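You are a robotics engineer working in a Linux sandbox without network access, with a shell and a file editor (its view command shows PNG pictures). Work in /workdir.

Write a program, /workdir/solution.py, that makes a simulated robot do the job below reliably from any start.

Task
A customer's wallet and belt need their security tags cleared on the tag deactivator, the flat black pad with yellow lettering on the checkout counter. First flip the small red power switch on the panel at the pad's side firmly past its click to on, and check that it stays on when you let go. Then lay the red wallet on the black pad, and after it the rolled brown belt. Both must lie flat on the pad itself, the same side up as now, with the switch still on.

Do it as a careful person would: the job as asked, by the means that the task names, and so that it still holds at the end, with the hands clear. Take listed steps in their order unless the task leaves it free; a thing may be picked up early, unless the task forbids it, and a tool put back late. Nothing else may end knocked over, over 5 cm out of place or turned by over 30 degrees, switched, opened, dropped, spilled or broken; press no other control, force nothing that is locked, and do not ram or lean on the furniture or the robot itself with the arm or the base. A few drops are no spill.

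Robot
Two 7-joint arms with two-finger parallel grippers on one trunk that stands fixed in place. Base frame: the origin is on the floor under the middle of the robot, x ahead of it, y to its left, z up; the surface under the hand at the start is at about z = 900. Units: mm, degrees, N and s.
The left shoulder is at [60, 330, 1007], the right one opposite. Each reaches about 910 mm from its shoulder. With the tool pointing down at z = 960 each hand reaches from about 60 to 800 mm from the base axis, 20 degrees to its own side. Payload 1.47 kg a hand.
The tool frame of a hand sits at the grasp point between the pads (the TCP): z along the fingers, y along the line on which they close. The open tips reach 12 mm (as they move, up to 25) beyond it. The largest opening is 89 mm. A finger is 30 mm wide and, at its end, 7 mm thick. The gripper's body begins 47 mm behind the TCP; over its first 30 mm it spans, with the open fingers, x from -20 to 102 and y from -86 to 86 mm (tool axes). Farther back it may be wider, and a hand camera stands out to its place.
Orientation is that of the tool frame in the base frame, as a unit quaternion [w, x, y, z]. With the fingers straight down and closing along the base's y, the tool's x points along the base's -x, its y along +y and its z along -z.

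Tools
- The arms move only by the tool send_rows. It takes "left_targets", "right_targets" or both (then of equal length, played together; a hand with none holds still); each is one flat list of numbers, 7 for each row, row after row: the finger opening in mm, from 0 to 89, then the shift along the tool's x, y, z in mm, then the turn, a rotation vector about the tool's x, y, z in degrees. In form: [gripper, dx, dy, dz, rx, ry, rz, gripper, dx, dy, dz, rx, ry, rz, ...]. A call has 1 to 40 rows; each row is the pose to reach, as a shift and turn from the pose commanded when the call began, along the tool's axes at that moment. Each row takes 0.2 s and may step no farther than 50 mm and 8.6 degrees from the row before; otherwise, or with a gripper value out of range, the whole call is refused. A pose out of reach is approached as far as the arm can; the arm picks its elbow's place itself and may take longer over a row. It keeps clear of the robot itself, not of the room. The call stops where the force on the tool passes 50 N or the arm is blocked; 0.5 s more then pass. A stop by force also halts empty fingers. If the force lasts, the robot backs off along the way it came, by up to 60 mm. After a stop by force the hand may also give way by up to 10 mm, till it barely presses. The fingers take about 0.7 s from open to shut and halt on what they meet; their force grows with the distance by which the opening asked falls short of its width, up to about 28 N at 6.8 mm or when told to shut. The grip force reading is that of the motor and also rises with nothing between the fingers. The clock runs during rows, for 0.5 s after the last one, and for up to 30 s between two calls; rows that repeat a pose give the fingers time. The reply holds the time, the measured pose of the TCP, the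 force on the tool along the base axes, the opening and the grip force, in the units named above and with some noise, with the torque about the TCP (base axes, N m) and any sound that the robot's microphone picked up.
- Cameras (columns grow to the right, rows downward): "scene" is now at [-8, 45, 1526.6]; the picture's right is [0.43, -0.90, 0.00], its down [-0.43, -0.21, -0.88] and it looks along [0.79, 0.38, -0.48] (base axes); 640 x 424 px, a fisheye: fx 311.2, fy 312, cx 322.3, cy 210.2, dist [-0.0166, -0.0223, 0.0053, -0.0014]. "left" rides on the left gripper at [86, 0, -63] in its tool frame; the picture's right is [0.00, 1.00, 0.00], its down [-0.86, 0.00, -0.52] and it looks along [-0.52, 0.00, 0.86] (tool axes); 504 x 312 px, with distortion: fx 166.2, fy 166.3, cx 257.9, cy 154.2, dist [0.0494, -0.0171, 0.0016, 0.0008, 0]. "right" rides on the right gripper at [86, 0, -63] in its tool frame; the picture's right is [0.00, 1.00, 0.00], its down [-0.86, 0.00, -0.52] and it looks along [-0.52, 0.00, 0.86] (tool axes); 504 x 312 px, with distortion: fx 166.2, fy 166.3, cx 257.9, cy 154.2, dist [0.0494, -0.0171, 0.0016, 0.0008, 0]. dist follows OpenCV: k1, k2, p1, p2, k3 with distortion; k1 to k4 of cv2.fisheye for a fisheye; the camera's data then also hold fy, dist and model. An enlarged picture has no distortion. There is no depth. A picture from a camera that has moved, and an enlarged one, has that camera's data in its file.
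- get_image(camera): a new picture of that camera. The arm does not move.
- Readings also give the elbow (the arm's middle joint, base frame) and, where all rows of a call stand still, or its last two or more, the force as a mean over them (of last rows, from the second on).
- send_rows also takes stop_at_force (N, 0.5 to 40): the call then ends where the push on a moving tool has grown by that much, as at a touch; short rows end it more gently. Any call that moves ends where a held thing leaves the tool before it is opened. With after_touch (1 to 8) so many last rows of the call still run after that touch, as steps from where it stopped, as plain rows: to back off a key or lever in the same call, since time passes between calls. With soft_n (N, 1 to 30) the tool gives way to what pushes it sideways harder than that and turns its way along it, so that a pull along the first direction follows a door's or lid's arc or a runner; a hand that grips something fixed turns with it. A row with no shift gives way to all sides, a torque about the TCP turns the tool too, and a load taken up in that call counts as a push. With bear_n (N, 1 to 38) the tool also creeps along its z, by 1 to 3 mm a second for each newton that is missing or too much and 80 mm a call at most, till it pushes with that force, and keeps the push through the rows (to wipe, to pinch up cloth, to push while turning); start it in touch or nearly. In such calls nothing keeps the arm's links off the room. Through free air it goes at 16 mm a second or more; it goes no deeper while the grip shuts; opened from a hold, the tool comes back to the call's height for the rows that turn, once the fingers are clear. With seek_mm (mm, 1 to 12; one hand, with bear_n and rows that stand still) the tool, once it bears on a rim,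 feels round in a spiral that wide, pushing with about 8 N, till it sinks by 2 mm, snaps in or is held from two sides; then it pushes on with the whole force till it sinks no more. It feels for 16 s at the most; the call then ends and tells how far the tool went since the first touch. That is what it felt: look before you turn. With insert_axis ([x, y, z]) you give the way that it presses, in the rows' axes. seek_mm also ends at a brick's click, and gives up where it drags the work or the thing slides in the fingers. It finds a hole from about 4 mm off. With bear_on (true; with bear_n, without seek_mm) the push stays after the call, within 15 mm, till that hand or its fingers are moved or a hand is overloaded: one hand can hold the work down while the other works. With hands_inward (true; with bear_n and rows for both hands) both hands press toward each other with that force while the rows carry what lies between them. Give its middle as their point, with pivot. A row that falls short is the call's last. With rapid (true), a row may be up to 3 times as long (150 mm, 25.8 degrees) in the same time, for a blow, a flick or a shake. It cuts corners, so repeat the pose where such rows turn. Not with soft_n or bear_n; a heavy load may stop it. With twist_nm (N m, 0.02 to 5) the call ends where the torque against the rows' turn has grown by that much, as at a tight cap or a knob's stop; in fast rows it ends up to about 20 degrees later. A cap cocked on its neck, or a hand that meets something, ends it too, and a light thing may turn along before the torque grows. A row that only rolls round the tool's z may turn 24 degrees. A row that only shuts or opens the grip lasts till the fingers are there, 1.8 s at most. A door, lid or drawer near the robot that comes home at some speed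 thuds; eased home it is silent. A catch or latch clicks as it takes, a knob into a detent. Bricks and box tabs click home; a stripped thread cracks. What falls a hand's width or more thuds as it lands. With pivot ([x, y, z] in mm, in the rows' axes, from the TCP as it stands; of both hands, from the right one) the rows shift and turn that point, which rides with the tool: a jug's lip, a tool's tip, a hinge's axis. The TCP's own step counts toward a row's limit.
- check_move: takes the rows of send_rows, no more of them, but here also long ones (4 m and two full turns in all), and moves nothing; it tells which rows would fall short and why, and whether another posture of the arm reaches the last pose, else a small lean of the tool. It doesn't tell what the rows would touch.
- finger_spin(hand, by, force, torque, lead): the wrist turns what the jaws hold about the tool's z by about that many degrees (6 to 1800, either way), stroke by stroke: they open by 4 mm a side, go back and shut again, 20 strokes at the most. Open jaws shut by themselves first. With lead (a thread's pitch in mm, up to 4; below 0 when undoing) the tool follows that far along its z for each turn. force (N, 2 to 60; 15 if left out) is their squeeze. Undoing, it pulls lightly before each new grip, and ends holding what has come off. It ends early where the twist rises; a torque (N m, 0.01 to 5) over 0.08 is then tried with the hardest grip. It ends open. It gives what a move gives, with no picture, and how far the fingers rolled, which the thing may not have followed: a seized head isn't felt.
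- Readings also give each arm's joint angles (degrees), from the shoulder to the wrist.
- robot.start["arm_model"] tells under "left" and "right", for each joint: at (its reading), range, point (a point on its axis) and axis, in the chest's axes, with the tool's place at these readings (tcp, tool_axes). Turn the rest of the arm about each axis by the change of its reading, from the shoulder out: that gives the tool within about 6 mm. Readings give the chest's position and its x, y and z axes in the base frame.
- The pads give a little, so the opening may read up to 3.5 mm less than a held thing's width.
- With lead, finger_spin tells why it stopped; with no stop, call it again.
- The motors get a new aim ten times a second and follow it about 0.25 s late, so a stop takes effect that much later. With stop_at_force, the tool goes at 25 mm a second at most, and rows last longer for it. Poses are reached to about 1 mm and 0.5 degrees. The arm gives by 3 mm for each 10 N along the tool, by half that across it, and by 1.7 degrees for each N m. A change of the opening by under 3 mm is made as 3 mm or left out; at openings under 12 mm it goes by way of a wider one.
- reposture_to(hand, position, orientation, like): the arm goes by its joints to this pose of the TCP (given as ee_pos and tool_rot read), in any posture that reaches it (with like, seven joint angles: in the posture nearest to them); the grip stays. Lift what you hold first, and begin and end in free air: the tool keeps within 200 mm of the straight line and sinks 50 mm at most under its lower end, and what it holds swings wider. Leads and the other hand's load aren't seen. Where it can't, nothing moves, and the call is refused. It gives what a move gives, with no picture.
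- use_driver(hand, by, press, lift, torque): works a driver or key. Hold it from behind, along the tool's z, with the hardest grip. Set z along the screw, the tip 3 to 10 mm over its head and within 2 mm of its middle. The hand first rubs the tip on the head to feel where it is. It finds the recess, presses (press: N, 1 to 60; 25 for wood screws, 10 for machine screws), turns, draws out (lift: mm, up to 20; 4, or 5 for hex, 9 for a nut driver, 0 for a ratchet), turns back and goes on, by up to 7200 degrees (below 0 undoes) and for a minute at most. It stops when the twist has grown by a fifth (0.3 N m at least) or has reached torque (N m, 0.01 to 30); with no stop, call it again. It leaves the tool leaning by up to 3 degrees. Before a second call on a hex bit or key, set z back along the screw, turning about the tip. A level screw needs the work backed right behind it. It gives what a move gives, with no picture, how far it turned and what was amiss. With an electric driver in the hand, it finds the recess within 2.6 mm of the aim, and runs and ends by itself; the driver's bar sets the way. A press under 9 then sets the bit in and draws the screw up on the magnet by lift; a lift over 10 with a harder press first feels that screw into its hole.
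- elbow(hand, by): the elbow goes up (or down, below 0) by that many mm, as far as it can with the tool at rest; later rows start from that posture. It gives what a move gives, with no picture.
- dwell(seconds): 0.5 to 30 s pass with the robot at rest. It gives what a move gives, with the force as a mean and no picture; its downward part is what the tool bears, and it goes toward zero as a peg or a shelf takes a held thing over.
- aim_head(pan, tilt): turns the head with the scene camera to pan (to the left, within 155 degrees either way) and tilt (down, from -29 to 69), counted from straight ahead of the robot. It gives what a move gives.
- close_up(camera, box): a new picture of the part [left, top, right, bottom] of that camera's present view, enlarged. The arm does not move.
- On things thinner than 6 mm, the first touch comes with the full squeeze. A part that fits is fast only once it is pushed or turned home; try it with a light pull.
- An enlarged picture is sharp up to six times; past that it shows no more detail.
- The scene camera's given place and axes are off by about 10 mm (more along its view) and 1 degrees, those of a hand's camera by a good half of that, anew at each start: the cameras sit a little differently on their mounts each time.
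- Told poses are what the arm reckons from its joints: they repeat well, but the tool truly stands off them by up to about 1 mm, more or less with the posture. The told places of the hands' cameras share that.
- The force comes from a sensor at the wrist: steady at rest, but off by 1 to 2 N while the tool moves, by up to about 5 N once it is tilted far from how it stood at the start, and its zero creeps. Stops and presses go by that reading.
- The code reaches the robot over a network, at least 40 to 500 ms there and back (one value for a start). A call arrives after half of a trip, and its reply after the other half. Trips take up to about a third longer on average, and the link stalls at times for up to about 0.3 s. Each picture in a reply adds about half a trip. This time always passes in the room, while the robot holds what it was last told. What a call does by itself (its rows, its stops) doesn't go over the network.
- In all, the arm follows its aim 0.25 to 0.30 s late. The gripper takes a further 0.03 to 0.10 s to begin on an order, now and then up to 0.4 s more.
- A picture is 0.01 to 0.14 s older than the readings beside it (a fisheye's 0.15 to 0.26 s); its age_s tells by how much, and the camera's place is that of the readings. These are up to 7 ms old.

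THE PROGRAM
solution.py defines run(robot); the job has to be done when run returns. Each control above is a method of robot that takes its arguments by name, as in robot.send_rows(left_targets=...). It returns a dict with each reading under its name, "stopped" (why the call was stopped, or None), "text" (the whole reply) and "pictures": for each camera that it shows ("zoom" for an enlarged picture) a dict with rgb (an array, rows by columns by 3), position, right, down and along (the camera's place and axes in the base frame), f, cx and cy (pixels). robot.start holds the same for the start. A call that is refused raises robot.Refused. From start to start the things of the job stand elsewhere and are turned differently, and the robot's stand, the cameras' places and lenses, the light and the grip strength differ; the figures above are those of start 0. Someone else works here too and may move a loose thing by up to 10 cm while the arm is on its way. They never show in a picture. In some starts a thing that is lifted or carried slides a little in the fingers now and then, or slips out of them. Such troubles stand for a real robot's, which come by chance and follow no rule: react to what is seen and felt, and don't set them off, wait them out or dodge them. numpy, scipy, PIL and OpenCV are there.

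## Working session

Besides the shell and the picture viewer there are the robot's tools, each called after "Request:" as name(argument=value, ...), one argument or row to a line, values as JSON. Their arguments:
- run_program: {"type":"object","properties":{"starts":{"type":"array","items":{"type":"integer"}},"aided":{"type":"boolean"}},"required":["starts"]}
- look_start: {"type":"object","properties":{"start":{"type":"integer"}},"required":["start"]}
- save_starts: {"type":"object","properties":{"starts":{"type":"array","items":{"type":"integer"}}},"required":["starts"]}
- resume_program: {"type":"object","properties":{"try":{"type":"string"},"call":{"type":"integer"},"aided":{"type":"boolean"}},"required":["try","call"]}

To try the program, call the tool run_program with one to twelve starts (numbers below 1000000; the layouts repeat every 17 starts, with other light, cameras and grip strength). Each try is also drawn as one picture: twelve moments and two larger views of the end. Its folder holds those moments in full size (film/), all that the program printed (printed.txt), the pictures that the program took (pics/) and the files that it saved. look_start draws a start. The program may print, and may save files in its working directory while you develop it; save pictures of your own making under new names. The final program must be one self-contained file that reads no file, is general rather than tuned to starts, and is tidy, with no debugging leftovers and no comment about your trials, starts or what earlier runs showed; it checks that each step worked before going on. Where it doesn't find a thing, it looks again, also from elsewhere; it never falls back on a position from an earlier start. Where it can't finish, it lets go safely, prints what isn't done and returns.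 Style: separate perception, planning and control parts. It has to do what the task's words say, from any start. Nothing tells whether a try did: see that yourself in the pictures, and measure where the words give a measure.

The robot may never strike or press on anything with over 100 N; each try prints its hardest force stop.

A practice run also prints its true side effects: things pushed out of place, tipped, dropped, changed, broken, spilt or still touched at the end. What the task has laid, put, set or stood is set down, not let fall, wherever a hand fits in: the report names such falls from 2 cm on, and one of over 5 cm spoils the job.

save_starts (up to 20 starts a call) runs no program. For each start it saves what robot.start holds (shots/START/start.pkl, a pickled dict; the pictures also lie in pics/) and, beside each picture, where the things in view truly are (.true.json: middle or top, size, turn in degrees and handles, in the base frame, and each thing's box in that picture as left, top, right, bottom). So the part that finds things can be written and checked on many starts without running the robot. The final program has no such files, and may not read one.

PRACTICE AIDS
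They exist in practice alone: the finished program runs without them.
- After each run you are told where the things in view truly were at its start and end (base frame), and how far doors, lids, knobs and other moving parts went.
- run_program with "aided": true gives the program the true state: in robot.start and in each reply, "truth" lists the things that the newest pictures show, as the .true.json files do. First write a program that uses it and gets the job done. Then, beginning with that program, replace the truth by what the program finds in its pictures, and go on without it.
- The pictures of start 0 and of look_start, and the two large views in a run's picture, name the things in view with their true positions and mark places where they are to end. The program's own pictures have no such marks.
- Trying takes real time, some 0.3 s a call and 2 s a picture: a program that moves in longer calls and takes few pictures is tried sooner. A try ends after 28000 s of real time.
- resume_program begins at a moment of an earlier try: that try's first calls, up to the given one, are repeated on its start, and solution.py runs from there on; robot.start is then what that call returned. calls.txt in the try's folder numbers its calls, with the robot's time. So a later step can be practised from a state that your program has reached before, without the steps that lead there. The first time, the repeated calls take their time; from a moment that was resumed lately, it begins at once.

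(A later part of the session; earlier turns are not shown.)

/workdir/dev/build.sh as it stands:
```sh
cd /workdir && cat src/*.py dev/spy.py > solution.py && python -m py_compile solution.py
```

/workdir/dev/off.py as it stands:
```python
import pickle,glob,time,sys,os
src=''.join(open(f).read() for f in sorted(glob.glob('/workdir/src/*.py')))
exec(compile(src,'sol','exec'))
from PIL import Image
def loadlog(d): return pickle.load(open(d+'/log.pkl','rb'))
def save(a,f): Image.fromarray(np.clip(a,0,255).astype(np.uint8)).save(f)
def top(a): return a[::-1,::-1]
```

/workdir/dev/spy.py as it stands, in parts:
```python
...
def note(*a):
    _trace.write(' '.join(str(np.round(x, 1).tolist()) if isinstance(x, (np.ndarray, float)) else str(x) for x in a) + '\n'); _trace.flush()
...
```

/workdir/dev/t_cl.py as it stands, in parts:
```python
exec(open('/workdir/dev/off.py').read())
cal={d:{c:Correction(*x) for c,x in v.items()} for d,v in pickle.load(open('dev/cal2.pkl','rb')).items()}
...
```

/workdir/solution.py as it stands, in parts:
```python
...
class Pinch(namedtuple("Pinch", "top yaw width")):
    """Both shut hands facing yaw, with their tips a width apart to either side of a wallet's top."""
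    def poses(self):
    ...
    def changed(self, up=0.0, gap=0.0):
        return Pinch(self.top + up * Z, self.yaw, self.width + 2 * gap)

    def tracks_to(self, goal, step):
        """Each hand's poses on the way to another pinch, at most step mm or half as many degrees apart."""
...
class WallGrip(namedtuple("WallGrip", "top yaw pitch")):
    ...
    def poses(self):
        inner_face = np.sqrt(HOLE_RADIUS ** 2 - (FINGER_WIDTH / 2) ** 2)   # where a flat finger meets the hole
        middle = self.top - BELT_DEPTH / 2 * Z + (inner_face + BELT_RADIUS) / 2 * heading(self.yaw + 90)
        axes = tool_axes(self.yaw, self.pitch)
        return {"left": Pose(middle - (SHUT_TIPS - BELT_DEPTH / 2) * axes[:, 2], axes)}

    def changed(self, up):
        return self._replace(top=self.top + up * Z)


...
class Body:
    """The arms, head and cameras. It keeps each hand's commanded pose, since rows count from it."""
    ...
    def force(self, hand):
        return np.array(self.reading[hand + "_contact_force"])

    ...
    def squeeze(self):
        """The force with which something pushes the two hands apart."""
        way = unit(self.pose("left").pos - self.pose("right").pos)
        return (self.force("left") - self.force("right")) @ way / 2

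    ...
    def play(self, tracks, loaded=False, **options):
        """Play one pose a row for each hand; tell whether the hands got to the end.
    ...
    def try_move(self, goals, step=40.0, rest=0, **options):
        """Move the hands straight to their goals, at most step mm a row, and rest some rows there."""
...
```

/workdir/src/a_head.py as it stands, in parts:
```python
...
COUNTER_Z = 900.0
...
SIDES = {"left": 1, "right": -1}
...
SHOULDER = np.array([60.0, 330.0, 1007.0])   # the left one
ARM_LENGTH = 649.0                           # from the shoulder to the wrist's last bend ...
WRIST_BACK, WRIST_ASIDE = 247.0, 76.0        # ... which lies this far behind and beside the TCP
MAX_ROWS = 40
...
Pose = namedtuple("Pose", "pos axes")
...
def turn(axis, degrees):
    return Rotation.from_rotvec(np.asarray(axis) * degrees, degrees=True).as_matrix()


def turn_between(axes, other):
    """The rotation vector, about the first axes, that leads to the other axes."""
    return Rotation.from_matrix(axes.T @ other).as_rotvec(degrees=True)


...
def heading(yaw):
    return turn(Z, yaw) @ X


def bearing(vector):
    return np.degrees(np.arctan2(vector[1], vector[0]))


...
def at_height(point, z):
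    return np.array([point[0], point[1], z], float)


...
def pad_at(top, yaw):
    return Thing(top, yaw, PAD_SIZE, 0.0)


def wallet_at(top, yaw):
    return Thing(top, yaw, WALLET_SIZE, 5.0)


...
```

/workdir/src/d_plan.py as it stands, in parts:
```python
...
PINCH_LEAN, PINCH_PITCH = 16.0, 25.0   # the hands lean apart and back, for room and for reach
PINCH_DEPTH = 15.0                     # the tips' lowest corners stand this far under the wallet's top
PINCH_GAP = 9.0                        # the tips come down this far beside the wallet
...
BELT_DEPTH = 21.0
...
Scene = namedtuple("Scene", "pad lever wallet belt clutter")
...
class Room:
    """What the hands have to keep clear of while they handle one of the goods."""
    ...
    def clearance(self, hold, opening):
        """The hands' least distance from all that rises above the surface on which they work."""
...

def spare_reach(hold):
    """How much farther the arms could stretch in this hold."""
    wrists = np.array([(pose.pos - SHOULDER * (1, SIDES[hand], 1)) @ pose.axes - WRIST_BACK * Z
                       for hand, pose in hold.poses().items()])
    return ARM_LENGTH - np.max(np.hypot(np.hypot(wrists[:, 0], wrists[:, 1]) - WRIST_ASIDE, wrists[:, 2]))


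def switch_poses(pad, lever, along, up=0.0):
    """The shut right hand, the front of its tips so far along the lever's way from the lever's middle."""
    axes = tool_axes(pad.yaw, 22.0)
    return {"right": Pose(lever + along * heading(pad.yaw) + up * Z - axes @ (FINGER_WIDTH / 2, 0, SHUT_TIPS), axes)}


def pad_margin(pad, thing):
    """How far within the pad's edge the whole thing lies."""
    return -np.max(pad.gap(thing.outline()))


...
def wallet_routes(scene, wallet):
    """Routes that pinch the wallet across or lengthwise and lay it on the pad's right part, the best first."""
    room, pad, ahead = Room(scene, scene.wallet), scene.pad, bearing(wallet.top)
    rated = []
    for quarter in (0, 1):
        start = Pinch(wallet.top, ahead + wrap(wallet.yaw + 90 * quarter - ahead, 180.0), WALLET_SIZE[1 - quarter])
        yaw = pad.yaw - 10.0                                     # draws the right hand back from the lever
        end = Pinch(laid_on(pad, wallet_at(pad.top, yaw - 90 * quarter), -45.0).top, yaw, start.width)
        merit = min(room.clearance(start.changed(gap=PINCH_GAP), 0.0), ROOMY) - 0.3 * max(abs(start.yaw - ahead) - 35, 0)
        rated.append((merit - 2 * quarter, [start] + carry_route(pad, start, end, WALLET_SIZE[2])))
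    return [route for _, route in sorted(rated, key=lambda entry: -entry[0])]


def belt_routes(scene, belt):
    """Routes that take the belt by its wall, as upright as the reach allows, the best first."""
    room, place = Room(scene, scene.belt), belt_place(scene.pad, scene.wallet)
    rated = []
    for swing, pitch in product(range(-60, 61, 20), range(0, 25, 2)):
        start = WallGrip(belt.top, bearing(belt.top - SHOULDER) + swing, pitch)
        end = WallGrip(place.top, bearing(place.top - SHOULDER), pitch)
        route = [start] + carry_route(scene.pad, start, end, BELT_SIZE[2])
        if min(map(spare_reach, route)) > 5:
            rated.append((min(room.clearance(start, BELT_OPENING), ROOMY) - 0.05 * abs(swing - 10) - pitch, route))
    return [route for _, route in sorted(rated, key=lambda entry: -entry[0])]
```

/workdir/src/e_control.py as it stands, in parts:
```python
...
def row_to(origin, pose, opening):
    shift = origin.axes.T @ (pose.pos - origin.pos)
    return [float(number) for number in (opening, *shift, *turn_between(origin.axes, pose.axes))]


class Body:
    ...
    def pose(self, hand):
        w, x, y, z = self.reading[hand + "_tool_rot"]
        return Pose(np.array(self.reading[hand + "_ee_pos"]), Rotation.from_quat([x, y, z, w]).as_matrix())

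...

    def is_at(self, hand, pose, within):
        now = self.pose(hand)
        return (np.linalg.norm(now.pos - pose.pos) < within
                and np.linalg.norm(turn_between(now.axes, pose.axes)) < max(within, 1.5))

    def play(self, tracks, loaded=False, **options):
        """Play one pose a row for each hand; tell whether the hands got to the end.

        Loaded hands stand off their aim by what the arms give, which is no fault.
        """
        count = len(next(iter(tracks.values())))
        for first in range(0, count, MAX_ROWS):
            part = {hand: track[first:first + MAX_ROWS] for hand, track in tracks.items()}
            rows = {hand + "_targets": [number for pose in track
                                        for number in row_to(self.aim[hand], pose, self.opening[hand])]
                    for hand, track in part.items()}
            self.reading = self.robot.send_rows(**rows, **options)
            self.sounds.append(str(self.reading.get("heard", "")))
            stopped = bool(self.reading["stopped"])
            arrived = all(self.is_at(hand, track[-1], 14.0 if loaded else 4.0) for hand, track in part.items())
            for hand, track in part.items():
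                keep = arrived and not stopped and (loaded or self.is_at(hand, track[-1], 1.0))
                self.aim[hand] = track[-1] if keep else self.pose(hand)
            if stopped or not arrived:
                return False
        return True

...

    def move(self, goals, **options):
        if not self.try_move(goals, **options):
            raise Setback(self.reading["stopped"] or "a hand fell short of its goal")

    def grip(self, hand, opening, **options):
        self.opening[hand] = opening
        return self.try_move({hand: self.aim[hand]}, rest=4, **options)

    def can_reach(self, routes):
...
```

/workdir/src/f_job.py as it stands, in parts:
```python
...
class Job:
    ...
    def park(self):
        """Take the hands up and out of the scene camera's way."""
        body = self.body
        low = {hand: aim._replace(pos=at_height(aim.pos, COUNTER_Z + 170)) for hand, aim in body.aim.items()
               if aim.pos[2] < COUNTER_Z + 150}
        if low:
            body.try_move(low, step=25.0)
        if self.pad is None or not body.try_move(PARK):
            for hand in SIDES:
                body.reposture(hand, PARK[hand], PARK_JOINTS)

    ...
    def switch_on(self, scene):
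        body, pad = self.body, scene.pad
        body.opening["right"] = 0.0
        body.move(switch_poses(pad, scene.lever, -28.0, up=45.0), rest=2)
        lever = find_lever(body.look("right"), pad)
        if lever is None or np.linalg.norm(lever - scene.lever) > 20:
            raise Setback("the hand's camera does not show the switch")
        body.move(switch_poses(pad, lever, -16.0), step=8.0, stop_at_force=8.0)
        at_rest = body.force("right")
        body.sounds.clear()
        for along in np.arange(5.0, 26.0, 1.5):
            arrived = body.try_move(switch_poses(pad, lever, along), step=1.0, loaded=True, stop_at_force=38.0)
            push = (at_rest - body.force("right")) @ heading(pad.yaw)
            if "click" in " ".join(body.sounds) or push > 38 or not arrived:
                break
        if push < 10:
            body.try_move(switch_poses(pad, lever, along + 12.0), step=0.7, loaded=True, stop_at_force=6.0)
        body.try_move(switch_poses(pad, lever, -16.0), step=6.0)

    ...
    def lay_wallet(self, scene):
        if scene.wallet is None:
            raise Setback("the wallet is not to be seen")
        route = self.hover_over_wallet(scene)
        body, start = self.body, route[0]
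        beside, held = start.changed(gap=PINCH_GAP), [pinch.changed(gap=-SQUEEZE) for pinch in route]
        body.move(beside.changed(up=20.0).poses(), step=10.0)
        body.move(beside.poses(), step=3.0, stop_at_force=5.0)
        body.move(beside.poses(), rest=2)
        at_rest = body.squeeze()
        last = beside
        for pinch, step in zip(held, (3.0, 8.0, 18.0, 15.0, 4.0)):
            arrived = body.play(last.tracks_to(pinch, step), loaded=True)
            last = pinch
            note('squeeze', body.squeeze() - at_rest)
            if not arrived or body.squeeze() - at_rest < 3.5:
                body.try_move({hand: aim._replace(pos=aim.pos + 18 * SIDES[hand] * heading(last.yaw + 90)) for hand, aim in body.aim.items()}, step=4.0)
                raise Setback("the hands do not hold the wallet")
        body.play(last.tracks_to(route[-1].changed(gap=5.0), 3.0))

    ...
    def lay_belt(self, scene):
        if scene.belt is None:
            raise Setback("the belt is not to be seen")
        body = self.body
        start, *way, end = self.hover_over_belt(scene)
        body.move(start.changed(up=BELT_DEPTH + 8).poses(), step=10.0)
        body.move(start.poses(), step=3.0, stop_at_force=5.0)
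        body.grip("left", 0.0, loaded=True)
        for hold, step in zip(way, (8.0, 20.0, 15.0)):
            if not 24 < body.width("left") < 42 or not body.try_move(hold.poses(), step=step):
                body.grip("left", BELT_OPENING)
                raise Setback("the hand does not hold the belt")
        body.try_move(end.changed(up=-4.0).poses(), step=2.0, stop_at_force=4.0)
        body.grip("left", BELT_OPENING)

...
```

```bash
cd /workdir && cat > dev/e13.py <<'E'
def run(robot):
    global PINCH_LEAN,PINCH_PITCH,PINCH_DEPTH
    b=Body(robot); b.opening.update(left=0.,right=0.)
    rng=np.random.default_rng(2)
    for PINCH_PITCH,PINCH_LEAN,PINCH_DEPTH,sq,air in ((25,16,12.5,18,0),(25,16,17,6,0),(25,16,15,6,1),(25,16,12.5,6,1),(25,16,10.5,12,0)):
        res=[]
        for k in range(8):
            if k%2==0:
                t=[t for t in robot.get_image(camera='right')['truth'] if 'wallet' in t['name']][0]
            p=Pinch(np.array([*t['centre'][:2],919.])+np.append(rng.normal(0,1.5,2),0),t['yaw']+rng.normal(0,1.5),90.)
            b.try_move(p.changed(gap=9).poses(),step=6,rest=1)
            ok=b.play(p.changed(gap=9).tracks_to(p.changed(gap=-sq),3.0),loaded=True)
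            tag='' if ok else 'STOP'
            if air and ok:
                b.play(p.changed(gap=-sq).tracks_to(p.changed(gap=-sq,up=12),3.0),loaded=True)
                ok=b.play(p.changed(gap=-sq,up=12).tracks_to(p.changed(gap=-18,up=12),3.0),loaded=True)
                tag='' if ok else 'AIRSTOP'
            res.append(tag+f"{b.squeeze():.0f}/{b.force('left')[2]:.1f}/{b.force('right')[2]:.1f}")
            if air: b.try_move(p.changed(gap=-6,up=1).poses(),step=3,loaded=True)
            b.try_move(p.changed(gap=9).poses(),step=6)
        note('RES',PINCH_PITCH,PINCH_LEAN,PINCH_DEPTH,sq,air,*res)
E
cat src/*.py dev/e13.py dev/spy.py > solution.py
```

```text
(no output)
```

Request:
resume_program(
  try="016_start17",
  call=42,
  aided=true,
)

```text
start 17: the program ran to its end; ended at 396 s after 188 calls; force stops 1, the hardest at 50 N; side effects: none; picture: runs/019_start17/film.png
truly, at the start (base frame, mm): tagged wallet middle [494.0, 107.0, 909.0], turned 52.0 degrees; tag deactivator pad top [760.0, 80.0, 922.0], turned -90.0 degrees; tagged belt middle [461.0, -39.0, 917.0], turned 164.0 degrees
truly, at the end (base frame, mm): tagged wallet middle [488.0, 142.0, 909.0], turned 94.0 degrees; tag deactivator pad top [760.0, 80.0, 922.0], turned -90.0 degrees; tagged belt middle [461.0, -39.0, 917.0], turned 164.0 degrees; priced polish tin middle [550.0, 245.0, 912.0], turned -90.0 degrees
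```

```bash
cd /workdir && grep -E "RES|TXT" runs/019_start17/trace.txt | cut -c1-400
```

```text
RES 25 16 12.5 18 0 STOP18/6.5/-0.5 STOP18/5.7/-0.4 STOP17/4.7/-0.2 STOP18/5.8/-0.7 STOP19/6.3/-0.5 STOP16/2.5/-0.1 STOP15/-0.3/-0.3 STOP17/-0.3/-0.8
RES 25 16 17 6 0 9/1.9/0.6 10/9.5/10.1 6/2.0/4.5 7/3.4/4.6 6/5.1/4.5 6/0.1/4.0 6/2.3/5.4 8/2.5/4.3
RES 25 16 15 6 1 AIRSTOP16/-2.2/0.5 AIRSTOP17/-1.7/-0.1 AIRSTOP18/-2.2/0.3 AIRSTOP17/-1.2/-0.6 AIRSTOP17/-1.7/-0.3 AIRSTOP17/-1.4/-0.1 AIRSTOP18/-2.3/0.1 AIRSTOP17/-1.0/-1.0
RES 25 16 12.5 6 1 AIRSTOP18/-2.7/0.6 AIRSTOP18/-2.9/0.3 AIRSTOP19/-2.0/0.3 AIRSTOP18/-2.1/0.3 AIRSTOP19/-2.5/0.6 AIRSTOP19/-2.2/0.1 AIRSTOP20/-3.2/1.0 AIRSTOP20/-2.2/0.5
RES 25 16 10.5 12 0 13/1.3/-0.7 14/1.6/-0.8 14/3.8/-0.4 14/1.0/-1.0 14/4.2/-0.7 13/1.2/-0.9 13/1.5/-0.4 14/4.1/-0.9
```

```bash
cd /workdir && grep -B2 -A1 "passed its" runs/019_start17/trace.txt | cut -c1-200; grep -n "RES" runs/019_start17/trace.txt | cut -c1-30; sed -n '1,4p;60,66p' runs/019_start17/trace.txt | cut -c1-150
```

```text
19 send_rows t 109.8 l[420.5, 147.1, 936.3] F[-0.4, 0.1, -0.7] o0.0/22.6 r[530.5, 74.0, 934.4] F[-0.1, 0.3, -0.9] o0.0/22.5  
20 send_rows t 112.7 l[437.8, 138.3, 933.0] F[-13.7, 9.7, 2.5] o0.0/22.7 r[521.9, 75.9, 938.2] F[12.3, -9.7, -0.1] o0.0/22.4  
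21 send_rows t 113.7 l[438.7, 137.4, 932.7] F[-7.7, 1.6, 7.5] o0.9/1.2 r[525.5, 73.3, 938.2] F[3.0, -2.7, -0.5] o0.0/22.5  stopped in row 1 (left hand): the force on the tool passed its limit at 50 N 
22 get_image right wallet[486.0, 114.0, 911.0]y55.0t1 belt[461.0, -39.0, 917.0]y164.0t0
29:RES 25 16 12.5 18 0 STOP18/
58:RES 25 16 17 6 0 9/1.9/0.6 
111:RES 25 16 15 6 1 AIRSTOP16
164:RES 25 16 12.5 6 1 AIRSTOP
193:RES 25 16 10.5 12 0 13/1.3
1 get_image right wallet[494.0, 107.0, 909.0]y52.0t0 belt[461.0, -39.0, 917.0]y164.0t0
2 send_rows t 78.2 l[436.1, 141.0, 935.9] F[-0.6, 0.0, -0.4] o0.0/23.0 r[541.0, 57.0, 935.3] F[-0.5, 0.8, -0.7] o0.0/22.4  
3 send_rows t 81.1 l[453.0, 129.6, 934.8] F[-15.8, 11.5, 6.5] o0.0/22.0 r[532.2, 61.9, 937.5] F[13.2, -10.7, -0.5] o0.0/21.8  
4 send_rows t 82.7 l[439.9, 136.6, 935.9] F[-1.8, 1.4, -0.7] o0.0/22.6 r[530.0, 69.2, 933.5] F[1.2, -1.7, 0.2] o0.0/22.9  
58 send_rows t 171.9 l[454.5, 132.3, 933.1] F[-0.9, -0.3, -0.4] o0.0/22.9 r[564.6, 53.5, 931.3] F[-1.5, 1.1, 4.2] o0.0/22.4  
59 send_rows t 174.0 l[465.3, 124.8, 932.4] F[-4.8, 1.1, -0.8] o0.0/22.4 r[556.7, 59.3, 932.7] F[4.5, -1.6, 0.4] o0.0/22.5  
60 send_rows t 175.8 l[465.4, 124.3, 943.3] F[-4.8, 1.6, -1.5] o0.0/22.2 r[556.2, 59.9, 943.3] F[3.8, -1.2, -0.2] o0.0/22.9  
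61 send_rows t 177.7 l[472.1, 121.8, 940.3] F[-14.4, 8.3, -2.2] o0.0/22.3 r[556.5, 57.4, 946.3] F[14.1, -8.3, 0.5] o0.0/22.2  
62 send_rows t 179.6 l[466.7, 123.3, 933.9] F[-15.2, 8.0, -1.5] o0.0/22.2 r[553.2, 62.8, 933.5] F[15.4, -8.2, -0.2] o0.0/22.3  
63 send_rows t 181.1 l[459.5, 127.7, 936.9] F[-2.7, 0.9, -0.9] o0.0/22.6 r[553.9, 65.7, 932.2] F[0.4, -2.5, 6.8] o0.0/22.9  
64 send_rows t 182.8 l[456.4, 130.5, 933.2] F[-0.9, 0.0, -0.6] o0.0/22.7 r[564.3, 53.5, 930.8] F[-0.3, 0.4, -0.5] o0.0/22.4  
```

```bash
cd /workdir && python - <<'E'
s=open('src/e_control.py').read()
a=s.index('    def play('); b=s.index('    def move(')
s=s[:a]+'''    def play(self, tracks, **options):
        """Play one pose a row for each hand; tell whether the hands got to the end."""
        for first in range(0, len(next(iter(tracks.values()))), MAX_ROWS):
            part = {hand: track[first:first + MAX_ROWS] for hand, track in tracks.items()}
            rows = {hand + "_targets": [number for pose in track
                                        for number in row_to(self.aim[hand], pose, self.opening[hand])]
                    for hand, track in part.items()}
            self.reading = self.robot.send_rows(**rows, **options)
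            self.sounds.append(str(self.reading.get("heard", "")))
            short = [hand for hand in part if self.reading["stopped"] or f"{hand} hand out of reach" in self.reading["text"]]
            for hand, track in part.items():
                self.aim[hand] = self.pose(hand) if hand in short else track[-1]
            if short:
                return False
        return True

    def try_move(self, goals, step=40.0, rest=0, **options):
        """Move the hands straight to their goals, at most step mm a row, and rest some rows there."""
        spans = {hand: (goal.pos - self.aim[hand].pos, turn_between(self.aim[hand].axes, goal.axes))
                 for hand, goal in goals.items()}
        count = int(max(max(np.linalg.norm(shift) / step, np.linalg.norm(swing) / 8.0)
                        for shift, swing in spans.values())) + 1
        shares = np.minimum(np.arange(1, count + rest + 1) / count, 1.0)
        return self.play({hand: [Pose(self.aim[hand].pos + share * shift, self.aim[hand].axes @ turn(swing, share))
                                 for share in shares] for hand, (shift, swing) in spans.items()}, **options)

'''+s[b:]
a=s.index('    def is_at('); b=s.index('    def play(')
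s=s[:a]+s[b:]
s=s.replace('''    def grip(self, hand, opening, **options):
        self.opening[hand] = opening
        return self.try_move({hand: self.aim[hand]}, rest=4, **options)
''','''    def settle(self, *hands):
        """Let free hands come to rest, and count the next rows from where they truly are."""
        self.try_move({hand: self.aim[hand] for hand in hands}, rest=2)
        self.aim.update({hand: self.pose(hand) for hand in hands})

    def grip(self, hand, opening):
        self.opening[hand] = opening
        self.try_move({hand: self.aim[hand]}, rest=4)
''')
open('src/e_control.py','w').write(s)
s=open('src/f_job.py').read()
s=s.replace(', loaded=True','')
open('src/f_job.py','w').write(s)
E
cat > dev/t_plan.py <<'E'
exec(open('/workdir/dev/off.py').read())
np.set_printoptions(precision=0,suppress=True,linewidth=170)
PINCH_DEPTH=12.
for PINCH_LEAN,PINCH_PITCH in ((16,25),(16,22),(16,20),(20,22)):
  line=f'{PINCH_LEAN} {PINCH_PITCH}'
  for px,py in ((760,-20),(810,-20),(810,30),(810,80),(810,130)):
    pad=pad_at(np.array([px,py,922.]),0)
    line+=' |'
    for wy in (0,90):
        w=wallet_at(np.array([450.,0,919]),wy)
        sc=Scene(pad,np.array([px-42.,py-175,968]),w,None,np.array([[0.,900,920]]))
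        R=[r for r in wallet_routes(sc,w) if abs(r[0].yaw)<1][0]
        line+=f' c{Room(sc,w).clearance(R[-1].changed(gap=5),0):.0f} r{min(map(spare_reach,R)):.0f}'
  print(line)
E
python dev/t_plan.py
```

```text
16 25 | c7 r57 c14 r68 | c7 r12 c14 r23 | c7 r29 c14 r39 | c7 r42 c14 r52 | c7 r27 c14 r42
16 22 | c5 r45 c12 r56 | c5 r0 c12 r11 | c5 r16 c12 r27 | c5 r29 c12 r39 | c5 r17 c12 r32
16 20 | c4 r36 c10 r48 | c4 r-8 c10 r3 | c4 r8 c10 r18 | c4 r21 c10 r30 | c4 r10 c10 r25
20 22 | c1 r47 c10 r58 | c1 r2 c10 r13 | c1 r17 c10 r28 | c1 r29 c10 r39 | c1 r26 c10 r41
```

```bash
cd /workdir && python - <<'E'
s=open('src/d_plan.py').read()
s=s.replace("PINCH_DEPTH = 15.0 ","PINCH_DEPTH = 12.0 ")
s=s.replace("yaw - 90 * quarter), -45.0).top, yaw, start.width)","yaw - 90 * quarter), 12.0 - start.width / 2).top, yaw, start.width)")
open('src/d_plan.py','w').write(s)
s=open('src/f_job.py').read()
s=s.replace('''        body.move(beside.changed(up=20.0).poses(), step=10.0)
        body.move(beside.poses(), step=3.0, stop_at_force=5.0)
        body.move(beside.poses(), rest=2)
''','''        body.move(beside.changed(up=26.0).poses(), step=10.0)
        body.settle(*SIDES)
        body.move(beside.poses(), step=3.0, stop_at_force=5.0)
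''')
s=s.replace('''        body.move(start.changed(up=BELT_DEPTH + 8).poses(), step=10.0)
''','''        body.move(start.changed(up=BELT_DEPTH + 8).poses(), step=10.0)
        body.settle("left")
''')
s=s.replace('''        low = {hand: aim._replace(pos=at_height(aim.pos, COUNTER_Z + 170)) for hand, aim in body.aim.items()
               if aim.pos[2] < COUNTER_Z + 150}
        if low:
            body.try_move(low, step=25.0)
''','''        low = [hand for hand in SIDES if body.aim[hand].pos[2] < COUNTER_Z + 140]
        for rise in (25.0, 90.0) if low else ():
            body.try_move({hand: withdrawn(hand, body.aim[hand], rise) for hand in low}, step=rise / 3)
''')
open('src/f_job.py','w').write(s)
s=open('src/d_plan.py').read()
s=s.replace('''def pad_margin(''','''def withdrawn(hand, pose, rise):
    """The pose raised, and drawn back if the arm would not reach there."""
    raised = pose._replace(pos=pose.pos + rise * Z)
    lacking = max(3.0 - spare_reach({hand: raised}), 0.0)
    return raised._replace(pos=raised.pos - 1.3 * lacking * heading(bearing(pose.pos - shoulder(hand))))


def pad_margin(''')
a=s.index('def spare_reach('); b=s.index('def switch_poses(')
s=s[:a]+'''def shoulder(hand):
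    return SHOULDER * (1, SIDES[hand], 1)


def spare_reach(poses):
    """How much farther the arms could stretch at these poses."""
    x, y, z = np.transpose([(pose.pos - shoulder(hand)) @ pose.axes - WRIST_BACK * Z for hand, pose in poses.items()])
    return ARM_LENGTH - np.max(np.hypot(np.hypot(x, y) - WRIST_ASIDE, z))


'''+s[b:]
s=s.replace('min(map(spare_reach, route)) > 5','min(spare_reach(hold.poses()) for hold in route) > 5')
open('src/d_plan.py','w').write(s)
E
sh dev/build.sh; cat > dev/summ.py <<'E'
import sys,re,glob
for d in sys.argv[1:]:
    L=open(d+'/trace.txt').read().split('\n'); print('==',d)
    truth=None; sq=[]
    for l in L:
        m=re.search(r'wallet\[(\S+), (\S+), (\S+)\]y(\S+?)t(\d+)',l); b=re.search(r'belt\[(\S+), (\S+), (\S+)\]y(\S+?)t(\d+)',l)
        if m:
            w=tuple(float(x) for x in m.groups())
            if truth!=w: print('  W',w,l.split()[0]); truth=w
        if b:
            bb=tuple(float(x) for x in b.groups())
            if globals().get('tb')!=bb: print('  B',bb,l.split()[0]); tb=bb
        if l.startswith('squeeze'): sq.append(l.split()[1]); continue
        if sq and not re.match(r'\d+ send_rows',l): print('  sq',*sq); sq=[]
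        if 'seen' in l or 'NOTE' in l: print('  ',l.replace('np.float64','')[:150])
        elif re.search('passed its|blocked|REFUSED|out of reach|fall short|left the|thud|slid|slip',l): print('  !!',l[:260])
    tb=None
E
```

```text
(no output)
```

Request:
run_program(
  starts=[34,35,36,37,38,39],
  aided=true,
)

```text
start 34: the program ran to its end; ended at 141 s after 92 calls; force stops 0; side effects: none; picture: runs/020_start34/film.png
truly, at the start (base frame, mm): tag deactivator power switch middle [704.0, -95.0, 964.0], turned to -25.0 degrees (shut -25.0, open 25.0); tagged wallet middle [494.0, 107.0, 909.0], turned 52.0 degrees; tag deactivator pad top [760.0, 80.0, 922.0], turned -90.0 degrees; tagged belt middle [461.0, -39.0, 917.0], turned 164.0 degrees
truly, at the end (base frame, mm): tag deactivator power switch middle [716.0, -95.0, 964.0], turned to 25.0 degrees (shut -25.0, open 25.0); tagged wallet middle [735.0, 48.0, 931.0], turned -9.0 degrees; tag deactivator pad top [760.0, 80.0, 922.0], turned -90.0 degrees; tagged belt middle [718.0, 163.0, 939.0], turned -170.0 degrees; cash register clear key middle [517.0, -610.0, 1057.0], slid to -0.0 (shut 0.0, open 5.0); priced polish tin middle [550.0, 245.0, 912.0], turned -90.0 degrees
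truly, parts that move: tag deactivator power switch turns from -25 (shut) to 25 (open) degrees: -25 at the start, -25 to 25 on the way, 25 at the end; cash register clear key slides from 0 (shut) to 5 (open) mm: -0 at the start, -0 to -0 on the way, -0 at the end
Setback: the hand does not hold the belt
Done: the switch is on, wallet and belt lie on the pad.

start 35: the program ran to its end; ended at 131 s after 78 calls; force stops 0; side effects: none; picture: runs/020_start35/film.png
truly, at the start (base frame, mm): tag deactivator power switch middle [704.0, -95.0, 964.0], turned to -25.0 degrees (shut -25.0, open 25.0); tagged wallet middle [419.0, 215.0, 909.0], turned -1.0 degrees; tag deactivator pad top [760.0, 80.0, 922.0], turned -90.0 degrees; tagged belt middle [406.0, -25.0, 917.0], turned 123.0 degrees; priced polish tin middle [550.0, 161.0, 912.0], turned -90.0 degrees
truly, at the end (base frame, mm): tag deactivator power switch middle [716.0, -95.0, 964.0], turned to 25.0 degrees (shut -25.0, open 25.0); tagged wallet middle [733.0, 47.0, 931.0], turned -9.0 degrees; tag deactivator pad top [760.0, 80.0, 922.0], turned -90.0 degrees; tagged belt middle [719.0, 160.0, 939.0], turned 153.0 degrees; priced polish tin middle [550.0, 161.0, 912.0], turned -90.0 degrees
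truly, parts that move: tag deactivator power switch turns from -25 (shut) to 25 (open) degrees: -25 at the start, -25 to 25 on the way, 25 at the end; cash register clear key slides from 0 (shut) to 5 (open) mm: -0 at the start, -0 to -0 on the way, -0 at the end
Done: the switch is on, wallet and belt lie on the pad.

start 36: the program ran to its end; ended at 123 s after 99 calls; force stops 0; side effects: none; picture: runs/020_start36/film.png
truly, at the start (base frame, mm): tagged wallet middle [356.0, 221.0, 909.0], turned 73.0 degrees; tag deactivator pad top [810.0, 80.0, 922.0], turned -90.0 degrees; tagged belt middle [354.0, 69.0, 917.0], turned -133.0 degrees; cash register clear key middle [567.0, -610.0, 1057.0], slid to -0.0 (shut 0.0, open 5.0); priced polish tin middle [568.0, 220.0, 912.0], turned -90.0 degrees; cash register drawer middle [474.0, -700.0, 931.0], slid to 0.0 (shut 0.0, open 260.0); cash register cash key middle [567.0, -790.0, 1057.0], slid to -0.0 (shut 0.0, open 5.0)
truly, at the end (base frame, mm): tag deactivator power switch middle [766.0, -95.0, 964.0], turned to 25.0 degrees (shut -25.0, open 25.0); tagged wallet middle [356.0, 221.0, 909.0], turned 73.0 degrees; tag deactivator pad top [810.0, 80.0, 922.0], turned -90.0 degrees; tagged belt middle [354.0, 69.0, 917.0], turned -133.0 degrees; priced polish tin middle [568.0, 220.0, 912.0], turned -90.0 degrees
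truly, parts that move: cash register clear key slides from 0 (shut) to 5 (open) mm: -0 at the start, -0 to -0 on the way, -0 at the end; cash register drawer slides from 0 (shut) to 260 (open) mm: 0 at the start, 0 to 0 on the way, 0 at the end; cash register cash key slides from 0 (shut) to 5 (open) mm: -0 at the start, -0 to -0 on the way, -0 at the end; tag deactivator power switch turns from -25 (shut) to 25 (open) degrees: -25 at the start, -25 to 25 on the way, 25 at the end
Setback: stopped in row 7 (left hand): the arm was blocked (forearm on something outside); the commanded pose is now the measured one
Setback: stopped in row 6 (left hand): the arm was blocked (forearm on something outside); the commanded pose is now the measured one
Setback: stopped in row 6 (left hand): the arm was blocked (forearm on something outside); the commanded pose is now the measured one
Setback: stopped in row 7 (left hand): the arm was blocked (forearm on something outside); the commanded pose is now the measured one
Setback: stopped in row 6 (left hand): the arm was blocked (forearm on something outside); the commanded pose is now the measured one
Setback: stopped in row 6 (left hand): the arm was blocked (forearm on something outside); the commanded pose is now the measured one
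Setback: stopped in row 6 (left hand): the arm was blocked (forearm on something outside); the commanded pose is now the measured one
Setback: stopped in row 6 (left hand): the arm was blocked (forearm on something outside); the commanded pose is now the measured one
Setback: stopped in row 6 (left hand): the arm was blocked (forearm on something outside); the commanded pose is now the measured one
Setback: stopped in row 6 (left hand): the arm was blocked (forearm on something outside); the commanded pose is now the measured one
Setback: stopped in row 6 (left hand): the arm was blocked (forearm on something outside); the commanded pose is now the measured one
Not done: lay the wallet on the pad; lay the belt on the pad

start 37: the program ran to its end; ended at 171 s after 93 calls; force stops 0; side effects: none; picture: runs/020_start37/film.png
truly, at the start (base frame, mm): tagged wallet middle [521.0, 3.0, 909.0], turned 115.0 degrees; tag deactivator pad top [760.0, 80.0, 922.0], turned -90.0 degrees; tagged belt middle [338.0, -71.0, 917.0], turned -21.0 degrees; priced polish tin middle [550.0, 150.0, 912.0], turned -90.0 degrees
truly, at the end (base frame, mm): tag deactivator power switch middle [716.0, -95.0, 964.0], turned to 25.0 degrees (shut -25.0, open 25.0); tagged wallet middle [724.0, 35.0, 931.0], turned 81.0 degrees; tag deactivator pad top [760.0, 80.0, 922.0], turned -90.0 degrees; tagged belt middle [716.0, 161.0, 939.0], turned 27.0 degrees; priced polish tin middle [550.0, 150.0, 912.0], turned -90.0 degrees
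truly, parts that move: cash register clear key slides from 0 (shut) to 5 (open) mm: -0 at the start, -0 to -0 on the way, -0 at the end; tag deactivator power switch turns from -25 (shut) to 25 (open) degrees: -25 at the start, -25 to 25 on the way, 25 at the end
Setback: the hand does not hold the belt
Done: the switch is on, wallet and belt lie on the pad.

start 38: the program ran to its end; ended at 138 s after 100 calls; force stops 0; side effects: pressed on gates with the arm or base; picture: runs/020_start38/film.png
truly, at the start (base frame, mm): tagged wallet middle [393.0, 166.0, 909.0], turned -124.0 degrees; tag deactivator pad top [760.0, 30.0, 922.0], turned -90.0 degrees; tagged belt middle [586.0, -107.0, 917.0], turned -50.0 degrees; priced polish tin middle [550.0, 104.0, 912.0], turned -90.0 degrees
truly, at the end (base frame, mm): tag deactivator power switch middle [716.0, -145.0, 964.0], turned to 25.0 degrees (shut -25.0, open 25.0); tagged wallet middle [393.0, 166.0, 909.0], turned -124.0 degrees; tag deactivator pad top [760.0, 30.0, 922.0], turned -90.0 degrees; tagged belt middle [586.0, -107.0, 917.0], turned -50.0 degrees; cash register clear key middle [517.0, -660.0, 1057.0], slid to -0.0 (shut 0.0, open 5.0)
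truly, parts that move: cash register clear key slides from 0 (shut) to 5 (open) mm: -0 at the start, -0 to -0 on the way, -0 at the end; tag deactivator power switch turns from -25 (shut) to 25 (open) degrees: -25 at the start, -25 to 25 on the way, 25 at the end
Setback: stopped in row 11 (left hand): the arm was blocked (upper arm on something outside); the commanded pose is now the measured one
Setback: stopped in row 11 (left hand): the arm was blocked; the commanded pose is now the measured one
Setback: stopped in row 11 (left hand): the arm was blocked; the commanded pose is now the measured one
Setback: stopped in row 12 (left hand): the arm was blocked (forearm on something outside); the commanded pose is now the measured one
Setback: stopped in row 11 (left hand): the arm was blocked (forearm on something outside); the commanded pose is now the measured one
Setback: stopped in row 11 (left hand): the arm was blocked (forearm on something outside); the commanded pose is now the measured one
Setback: stopped in row 11 (left hand): the arm was blocked; the commanded pose is now the measured one
Setback: stopped in row 10 (left hand): the arm was blocked (forearm on something outside); the commanded pose is now the measured one
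Setback: stopped in row 11 (left hand): the arm was blocked (forearm on something outside); the commanded pose is now the measured one
Setback: stopped in row 11 (left hand): the arm was blocked (forearm on something outside); the commanded pose is now the measured one
Setback: stopped in row 11 (left hand): the arm was blocked (forearm on something outside); the commanded pose is now the measured one
Not done: lay the wallet on the pad; lay the belt on the pad

start 39: the program ran to its end; ended at 135 s after 99 calls; force stops 0; side effects: pressed on gates with the arm or base; picture: runs/020_start39/film.png
truly, at the start (base frame, mm): tag deactivator power switch middle [704.0, -145.0, 964.0], turned to -25.0 degrees (shut -25.0, open 25.0); tagged wallet middle [313.0, 148.0, 909.0], turned -100.0 degrees; tag deactivator pad top [760.0, 30.0, 922.0], turned -90.0 degrees; tagged belt middle [560.0, 56.0, 917.0], turned -9.0 degrees; priced polish tin middle [550.0, 206.0, 912.0], turned -90.0 degrees
truly, at the end (base frame, mm): tag deactivator power switch middle [716.0, -145.0, 964.0], turned to 25.0 degrees (shut -25.0, open 25.0); tagged wallet middle [313.0, 148.0, 909.0], turned -100.0 degrees; tag deactivator pad top [760.0, 30.0, 922.0], turned -90.0 degrees; tagged belt middle [560.0, 56.0, 917.0], turned -9.0 degrees; cash register clear key middle [517.0, -660.0, 1057.0], slid to -0.0 (shut 0.0, open 5.0); priced polish tin middle [550.0, 206.0, 912.0], turned -90.0 degrees
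truly, parts that move: tag deactivator power switch turns from -25 (shut) to 25 (open) degrees: -25 at the start, -25 to 25 on the way, 25 at the end; cash register clear key slides from 0 (shut) to 5 (open) mm: -0 at the start, -0 to -0 on the way, -0 at the end
Setback: stopped in row 10 (left hand): the arm was blocked (upper arm on something outside); the commanded pose is now the measured one
Setback: stopped in row 10 (left hand): the arm was blocked (upper arm on something outside); the commanded pose is now the measured one
Setback: stopped in row 10 (left hand): the arm was blocked (upper arm on something outside); the commanded pose is now the measured one
Setback: stopped in row 10 (left hand): the arm was blocked (upper arm on something outside); the commanded pose is now the measured one
Setback: stopped in row 11 (left hand): the arm was blocked (upper arm on something outside); the commanded pose is now the measured one
Setback: stopped in row 11 (left hand): the arm was blocked (upper arm on something outside); the commanded pose is now the measured one
Setback: stopped in row 11 (left hand): the arm was blocked; the commanded pose is now the measured one
Setback: stopped in row 11 (left hand): the arm was blocked (upper arm on something outside); the commanded pose is now the measured one
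Setback: stopped in row 11 (left hand): the arm was blocked (upper arm on something outside); the commanded pose is now the measured one
Setback: stopped in row 11 (left hand): the arm was blocked (upper arm on something outside); the commanded pose is now the measured one
Setback: stopped in row 11 (left hand): the arm was blocked (upper arm on something outside); the commanded pose is now the measured one
Not done: lay the wallet on the pad; lay the belt on the pad
```

```bash
cd /workdir && python dev/summ.py runs/020_*
```

```text
== runs/020_start34
  W (494.0, 107.0, 909.0, 52.0, 0.0) 4
  B (461.0, -39.0, 917.0, 164.0, 0.0) 4
   wallet seen ([492.5, 108.4, 919.0], (51.5)) ([497.1, 104.1, 919.0], (52.4))
  sq 8.7 8.2 7.7 6.6 6.4
  W (735.0, 48.0, 931.0, -9.0, 0.0) 53
   belt seen [463.6, -40.0, 934.0] -42.9 0
  !! 65 send_rows t 99.0 l[518.8, 44.9, 981.3] F[0.0, 0.7, 0.1] o0.0/17.7  stopped in row 4 (left hand): the held thing left the tool; the commanded pose is now the 
  B (479.0, -15.0, 917.0, 165.0, 0.0) 71
   belt seen [481.8, -16.3, 934.0] -39.7 0
  B (718.0, 163.0, 939.0, -170.0, 0.0) 91
== runs/020_start35
  W (419.0, 215.0, 909.0, -1.0, 0.0) 4
  B (406.0, -25.0, 917.0, 123.0, 0.0) 4
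  W (371.0, 253.0, 910.0, -1.0, 0.0) 37
  W (359.0, 262.0, 909.0, 0.0, 0.0) 38
   wallet seen ([372.6, 254.8, 919.0], (-1.5)) ([361.8, 264.9, 919.0], (0.7))
   wallet seen ([360.7, 266.0, 919.0], (-1.2)) ([362.5, 266.1, 919.0], (-0.4))
  sq 14.3 13.6 9.0 7.9 8.3
  W (733.0, 47.0, 931.0, -9.0, 0.0) 57
   belt seen [408.2, -26.6, 934.0] -45.9 2
  B (719.0, 160.0, 939.0, 153.0, 0.0) 77
== runs/020_start36
  W (356.0, 221.0, 909.0, 73.0, 0.0) 4
  B (354.0, 69.0, 917.0, -133.0, 0.0) 4
  !! 35 send_rows t 60.1 l[294.8, 311.2, 1166.4] F[-0.3, -0.1, -0.2] o0.0/20.2 r[352.8, -184.0, 1168.6] F[-0.2, -0.2, -0.1] o0.0/18.4 {'the left forearm leant on something, up to 56 N': '', 'hardest press of base, trunk or arm so far': '55 N'} stopped in row 7 (lef
  !! 41 send_rows t 66.8 l[283.2, 319.2, 1174.2] F[0.3, 0.5, -0.1] o0.0/20.2 r[347.0, -193.5, 1174.0] F[0.6, 1.6, -2.2] o0.0/18.3 {'the left forearm leant on something, up to 26 N': '', 'hardest press of base, trunk or arm so far': '55 N'} stopped in row 6 (left ha
  !! 47 send_rows t 72.6 l[283.5, 319.0, 1176.8] F[0.0, 0.7, 0.1] o0.0/19.9 r[347.6, -200.5, 1177.7] F[0.0, 0.7, -0.5] o0.0/18.0 {'the left forearm leant on something, up to 24 N': '', 'hardest press of base, trunk or arm so far': '55 N'} stopped in row 6 (left han
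  !! 53 send_rows t 79.3 l[294.3, 309.6, 1170.2] F[0.1, 0.0, 0.3] o0.0/20.2 r[350.5, -189.4, 1175.9] F[-0.1, 0.0, -0.1] o0.0/17.9 {'the left forearm leant on something, up to 43 N': '', 'hardest press of base, trunk or arm so far': '55 N'} stopped in row 7 (left ha
  !! 59 send_rows t 85.3 l[283.6, 321.2, 1175.9] F[0.0, 1.9, -0.6] o0.0/20.3 r[345.0, -199.8, 1174.3] F[0.3, 1.7, -1.4] o0.0/18.3 {'the left forearm leant on something, up to 24 N': '', 'hardest press of base, trunk or arm so far': '55 N'} stopped in row 6 (left ha
  !! 65 send_rows t 91.3 l[283.4, 319.2, 1176.8] F[0.5, 1.3, -0.3] o0.0/19.5 r[344.2, -206.3, 1178.6] F[0.3, 1.2, -1.5] o0.0/18.4 {'the left forearm leant on something, up to 13 N': '', 'hardest press of base, trunk or arm so far': '55 N'} stopped in row 6 (left ha
  !! 71 send_rows t 96.9 l[283.4, 320.3, 1178.4] F[-0.1, 2.1, -0.6] o0.0/20.2 r[344.2, -204.3, 1177.9] F[0.5, 1.5, -0.6] o0.0/18.4 {'the left forearm leant on something, up to 19 N': '', 'hardest press of base, trunk or arm so far': '55 N'} stopped in row 6 (left h
  !! 77 send_rows t 102.6 l[282.2, 317.2, 1176.0] F[0.6, 0.4, 0.1] o0.0/19.6 r[346.2, -202.6, 1177.1] F[0.9, 1.9, -2.0] o0.0/17.7 {'the left forearm leant on something, up to 32 N': '', 'hardest press of base, trunk or arm so far': '55 N'} stopped in row 6 (left ha
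  !! 83 send_rows t 108.5 l[283.8, 320.8, 1177.9] F[0.2, 1.2, -0.2] o0.0/21.0 r[345.4, -203.6, 1177.8] F[0.3, 1.4, -1.2] o0.0/18.1 {'the left forearm leant on something, up to 25 N': '', 'hardest press of base, trunk or arm so far': '55 N'} stopped in row 6 (left h
  !! 89 send_rows t 114.1 l[282.7, 320.1, 1178.4] F[0.1, 1.6, -0.7] o0.0/20.2 r[344.4, -204.5, 1178.4] F[0.5, 1.7, -0.7] o0.0/18.0 {'the left forearm leant on something, up to 23 N': '', 'hardest press of base, trunk or arm so far': '55 N'} stopped in row 6 (left h
  !! 95 send_rows t 119.6 l[283.8, 318.7, 1177.9] F[0.3, 0.8, 0.2] o0.0/20.2 r[345.7, -207.4, 1177.1] F[0.9, 1.6, -2.3] o0.0/18.1 {'the left forearm leant on something, up to 13 N': '', 'hardest press of base, trunk or arm so far': '55 N'} stopped in row 6 (left ha
== runs/020_start37
  W (521.0, 3.0, 909.0, 115.0, 0.0) 4
  B (338.0, -71.0, 917.0, -21.0, 0.0) 4
   wallet seen ([518.3, 7.4, 919.0], (-65.0)) ([521.3, -3.1, 919.0], (-65.0))
  sq 9.1 8.3 8.0 6.5 6.8
  W (724.0, 35.0, 931.0, 81.0, 0.0) 54
   belt seen [338.5, -72.1, 934.0] -55.5 0
  !! 66 send_rows t 121.1 l[453.7, 39.3, 982.0] F[0.2, 0.0, -0.1] o0.0/17.6  stopped in row 7 (left hand): the held thing left the tool; the commanded pose is now the 
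  B (404.0, -11.0, 917.0, -5.0, 0.0) 72
   belt seen [404.1, -12.7, 934.0] -45.0 0
  B (716.0, 161.0, 939.0, 27.0, 0.0) 92
== runs/020_start38
  W (393.0, 166.0, 909.0, -124.0, 0.0) 4
  B (586.0, -107.0, 917.0, -50.0, 0.0) 4
  !! 36 send_rows t 56.4 l[291.8, 262.5, 1111.2] F[-0.1, 0.8, -0.3] o0.0/17.6 r[424.4, -43.5, 1108.1] F[-0.9, 0.1, -3.5] o0.0/12.4 {'the left upper arm leant on something, up to 71 N': '', 'hardest press of base, trunk or arm so far': '56 N'} stopped in row 11 (lef
  !! 42 send_rows t 63.9 l[301.9, 262.9, 1116.3] F[-0.5, 0.1, 0.2] o0.0/18.1 r[418.8, -63.1, 1123.5] F[-0.7, 0.0, 0.1] o0.0/13.1 {'the left upper arm leant on something, up to 79 N': '', 'hardest press of base, trunk or arm so far': '74 N'} stopped in row 11 (left 
  !! 48 send_rows t 71.3 l[290.3, 262.4, 1111.3] F[-0.6, -0.4, 0.3] o0.0/17.7 r[424.3, -47.2, 1114.2] F[-0.6, -0.4, -0.6] o0.0/13.3 {'the left upper arm leant on something, up to 49 N': '', 'hardest press of base, trunk or arm so far': '74 N'} stopped in row 11 (le
  !! 54 send_rows t 79.6 l[302.7, 259.2, 1106.1] F[-0.3, 1.0, -0.5] o0.0/18.2 r[430.4, -27.1, 1104.3] F[-0.4, 0.6, -1.9] o0.0/13.4 {'the left forearm leant on something, up to 25 N': '', 'hardest press of base, trunk or arm so far': '74 N'} stopped in row 12 (left 
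  !! 60 send_rows t 87.2 l[290.5, 265.3, 1117.7] F[0.2, 0.8, -0.4] o0.0/18.5 r[419.3, -57.3, 1117.8] F[0.2, 1.2, -2.1] o0.0/13.0 {'the left forearm leant on something, up to 27 N': '', 'hardest press of base, trunk or arm so far': '74 N'} stopped in row 11 (left ha
  !! 66 send_rows t 95.7 l[302.8, 258.7, 1112.6] F[-0.3, -0.2, 0.2] o0.0/17.7 r[425.8, -48.5, 1117.1] F[-0.1, -0.2, 0.2] o0.0/12.7 {'the left forearm leant on something, up to 86 N': '', 'hardest press of base, trunk or arm so far': '77 N'} stopped in row 11 (left 
  !! 72 send_rows t 102.5 l[291.9, 261.7, 1114.9] F[0.3, 0.0, 0.1] o0.0/18.5 r[424.2, -48.8, 1115.4] F[-0.6, -0.5, -0.2] o0.0/12.7 {'the left forearm leant on something, up to 77 N': '', 'hardest press of base, trunk or arm so far': '77 N'} stopped in row 11 (left 
  !! 78 send_rows t 109.0 l[290.2, 270.0, 1119.2] F[0.0, 0.7, -0.1] o0.0/17.7 r[413.2, -65.2, 1118.6] F[-0.2, 1.0, -1.9] o0.0/13.2 {'the left forearm leant on something, up to 38 N': '', 'hardest press of base, trunk or arm so far': '77 N'} stopped in row 10 (left 
  !! 84 send_rows t 117.2 l[303.3, 256.0, 1117.1] F[-0.1, 0.1, 0.1] o0.0/18.2 r[426.3, -47.3, 1116.0] F[-0.3, -0.2, 0.0] o0.0/13.0 {'the left forearm leant on something, up to 92 N': '', 'hardest press of base, trunk or arm so far': '84 N'} stopped in row 11 (left 
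  !! 90 send_rows t 125.5 l[304.6, 260.4, 1116.9] F[-0.3, 0.2, 0.0] o0.0/18.1 r[422.8, -52.2, 1115.7] F[-0.2, -0.3, -0.1] o0.0/13.1 {'the left forearm leant on something, up to 93 N': '', 'hardest press of base, trunk or arm so far': '90 N'} stopped in row 11 (left
  !! 96 send_rows t 133.8 l[304.0, 260.5, 1114.4] F[0.3, 0.1, 0.1] o0.0/17.8 r[421.4, -52.9, 1116.6] F[-0.2, 0.0, -0.2] o0.0/12.8 {'the left forearm leant on something, up to 100 N': '', 'hardest press of base, trunk or arm so far': '97 N'} stopped in row 11 (left 
== runs/020_start39
  W (313.0, 148.0, 909.0, -100.0, 0.0) 4
  B (560.0, 56.0, 917.0, -9.0, 0.0) 4
  !! 35 send_rows t 56.8 l[319.4, 297.0, 1102.2] F[-0.1, 1.6, -0.2] o0.0/19.0 r[284.2, -63.8, 1101.9] F[0.5, 1.7, 0.1] o0.0/22.8 {'the left upper arm leant on something, up to 21 N': ''} stopped in row 10 (left hand): the arm was blocked (upper arm on something out
  !! 41 send_rows t 63.5 l[317.6, 295.9, 1100.2] F[0.2, 1.6, 0.3] o0.0/18.6 r[285.0, -63.6, 1101.6] F[-0.4, 1.4, -0.4] o0.0/22.8 {'the left upper arm leant on something, up to 15 N': ''} stopped in row 10 (left hand): the arm was blocked (upper arm on something out
  !! 47 send_rows t 70.2 l[318.4, 295.5, 1102.3] F[-0.6, 1.3, -0.1] o0.0/18.8 r[285.5, -65.7, 1102.4] F[0.7, 1.2, -0.2] o0.0/22.6 {'the left upper arm leant on something, up to 18 N': ''} stopped in row 10 (left hand): the arm was blocked (upper arm on something ou
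  !! 53 send_rows t 76.8 l[318.6, 295.1, 1100.9] F[-0.9, 1.0, 0.6] o0.0/19.0 r[285.7, -63.7, 1100.9] F[0.7, 1.2, 0.2] o0.0/22.6 {'the left upper arm leant on something, up to 14 N': ''} stopped in row 10 (left hand): the arm was blocked (upper arm on something outs
  !! 59 send_rows t 84.7 l[332.1, 287.3, 1087.6] F[-0.4, -0.2, 0.5] o0.0/19.0 r[284.4, -41.6, 1093.3] F[0.1, -0.2, 0.2] o0.0/22.7 {'the left upper arm leant on something, up to 67 N': '', 'hardest press of base, trunk or arm so far': '67 N'} stopped in row 11 (left
  !! 65 send_rows t 93.1 l[332.6, 289.6, 1086.0] F[-1.1, 0.0, 1.2] o0.0/18.8 r[284.5, -42.6, 1092.6] F[-0.1, -0.2, 0.7] o0.0/22.4 {'the left upper arm leant on something, up to 68 N': '', 'hardest press of base, trunk or arm so far': '67 N'} stopped in row 11 (left
  !! 71 send_rows t 100.8 l[332.5, 290.0, 1090.1] F[-0.9, -0.3, 0.9] o0.0/18.6 r[283.6, -45.9, 1094.7] F[0.5, -0.3, 0.3] o0.0/22.7 {'the left upper arm leant on something, up to 47 N': '', 'hardest press of base, trunk or arm so far': '67 N'} stopped in row 11 (lef
  !! 77 send_rows t 109.6 l[332.5, 286.8, 1085.1] F[2.4, -0.8, 1.7] o0.0/18.6 r[282.5, -37.0, 1091.6] F[-0.3, 0.1, 0.5] o0.0/22.7 {'the left upper arm leant on something, up to 67 N': '', 'hardest press of base, trunk or arm so far': '67 N'} stopped in row 11 (left
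  !! 83 send_rows t 116.5 l[320.0, 292.8, 1094.2] F[-0.5, -0.3, 0.6] o0.0/18.7 r[283.6, -50.9, 1095.4] F[0.8, -0.2, -0.2] o0.0/22.5 {'the left upper arm leant on something, up to 17 N': '', 'hardest press of base, trunk or arm so far': '67 N'} stopped in row 11 (le
  !! 89 send_rows t 123.4 l[317.4, 293.9, 1098.7] F[-0.4, 0.0, 0.2] o0.0/18.5 r[285.9, -56.3, 1098.5] F[0.5, 0.0, -0.4] o0.0/22.7 {'the left upper arm leant on something, up to 14 N': '', 'hardest press of base, trunk or arm so far': '67 N'} stopped in row 11 (left
  !! 95 send_rows t 131.6 l[332.7, 285.7, 1084.9] F[-0.7, 0.0, 0.8] o0.0/18.9 r[284.0, -35.2, 1089.8] F[0.0, 0.3, 0.5] o0.0/22.4 {'the left upper arm leant on something, up to 65 N': '', 'hardest press of base, trunk or arm so far': '67 N'} stopped in row 11 (left 
```

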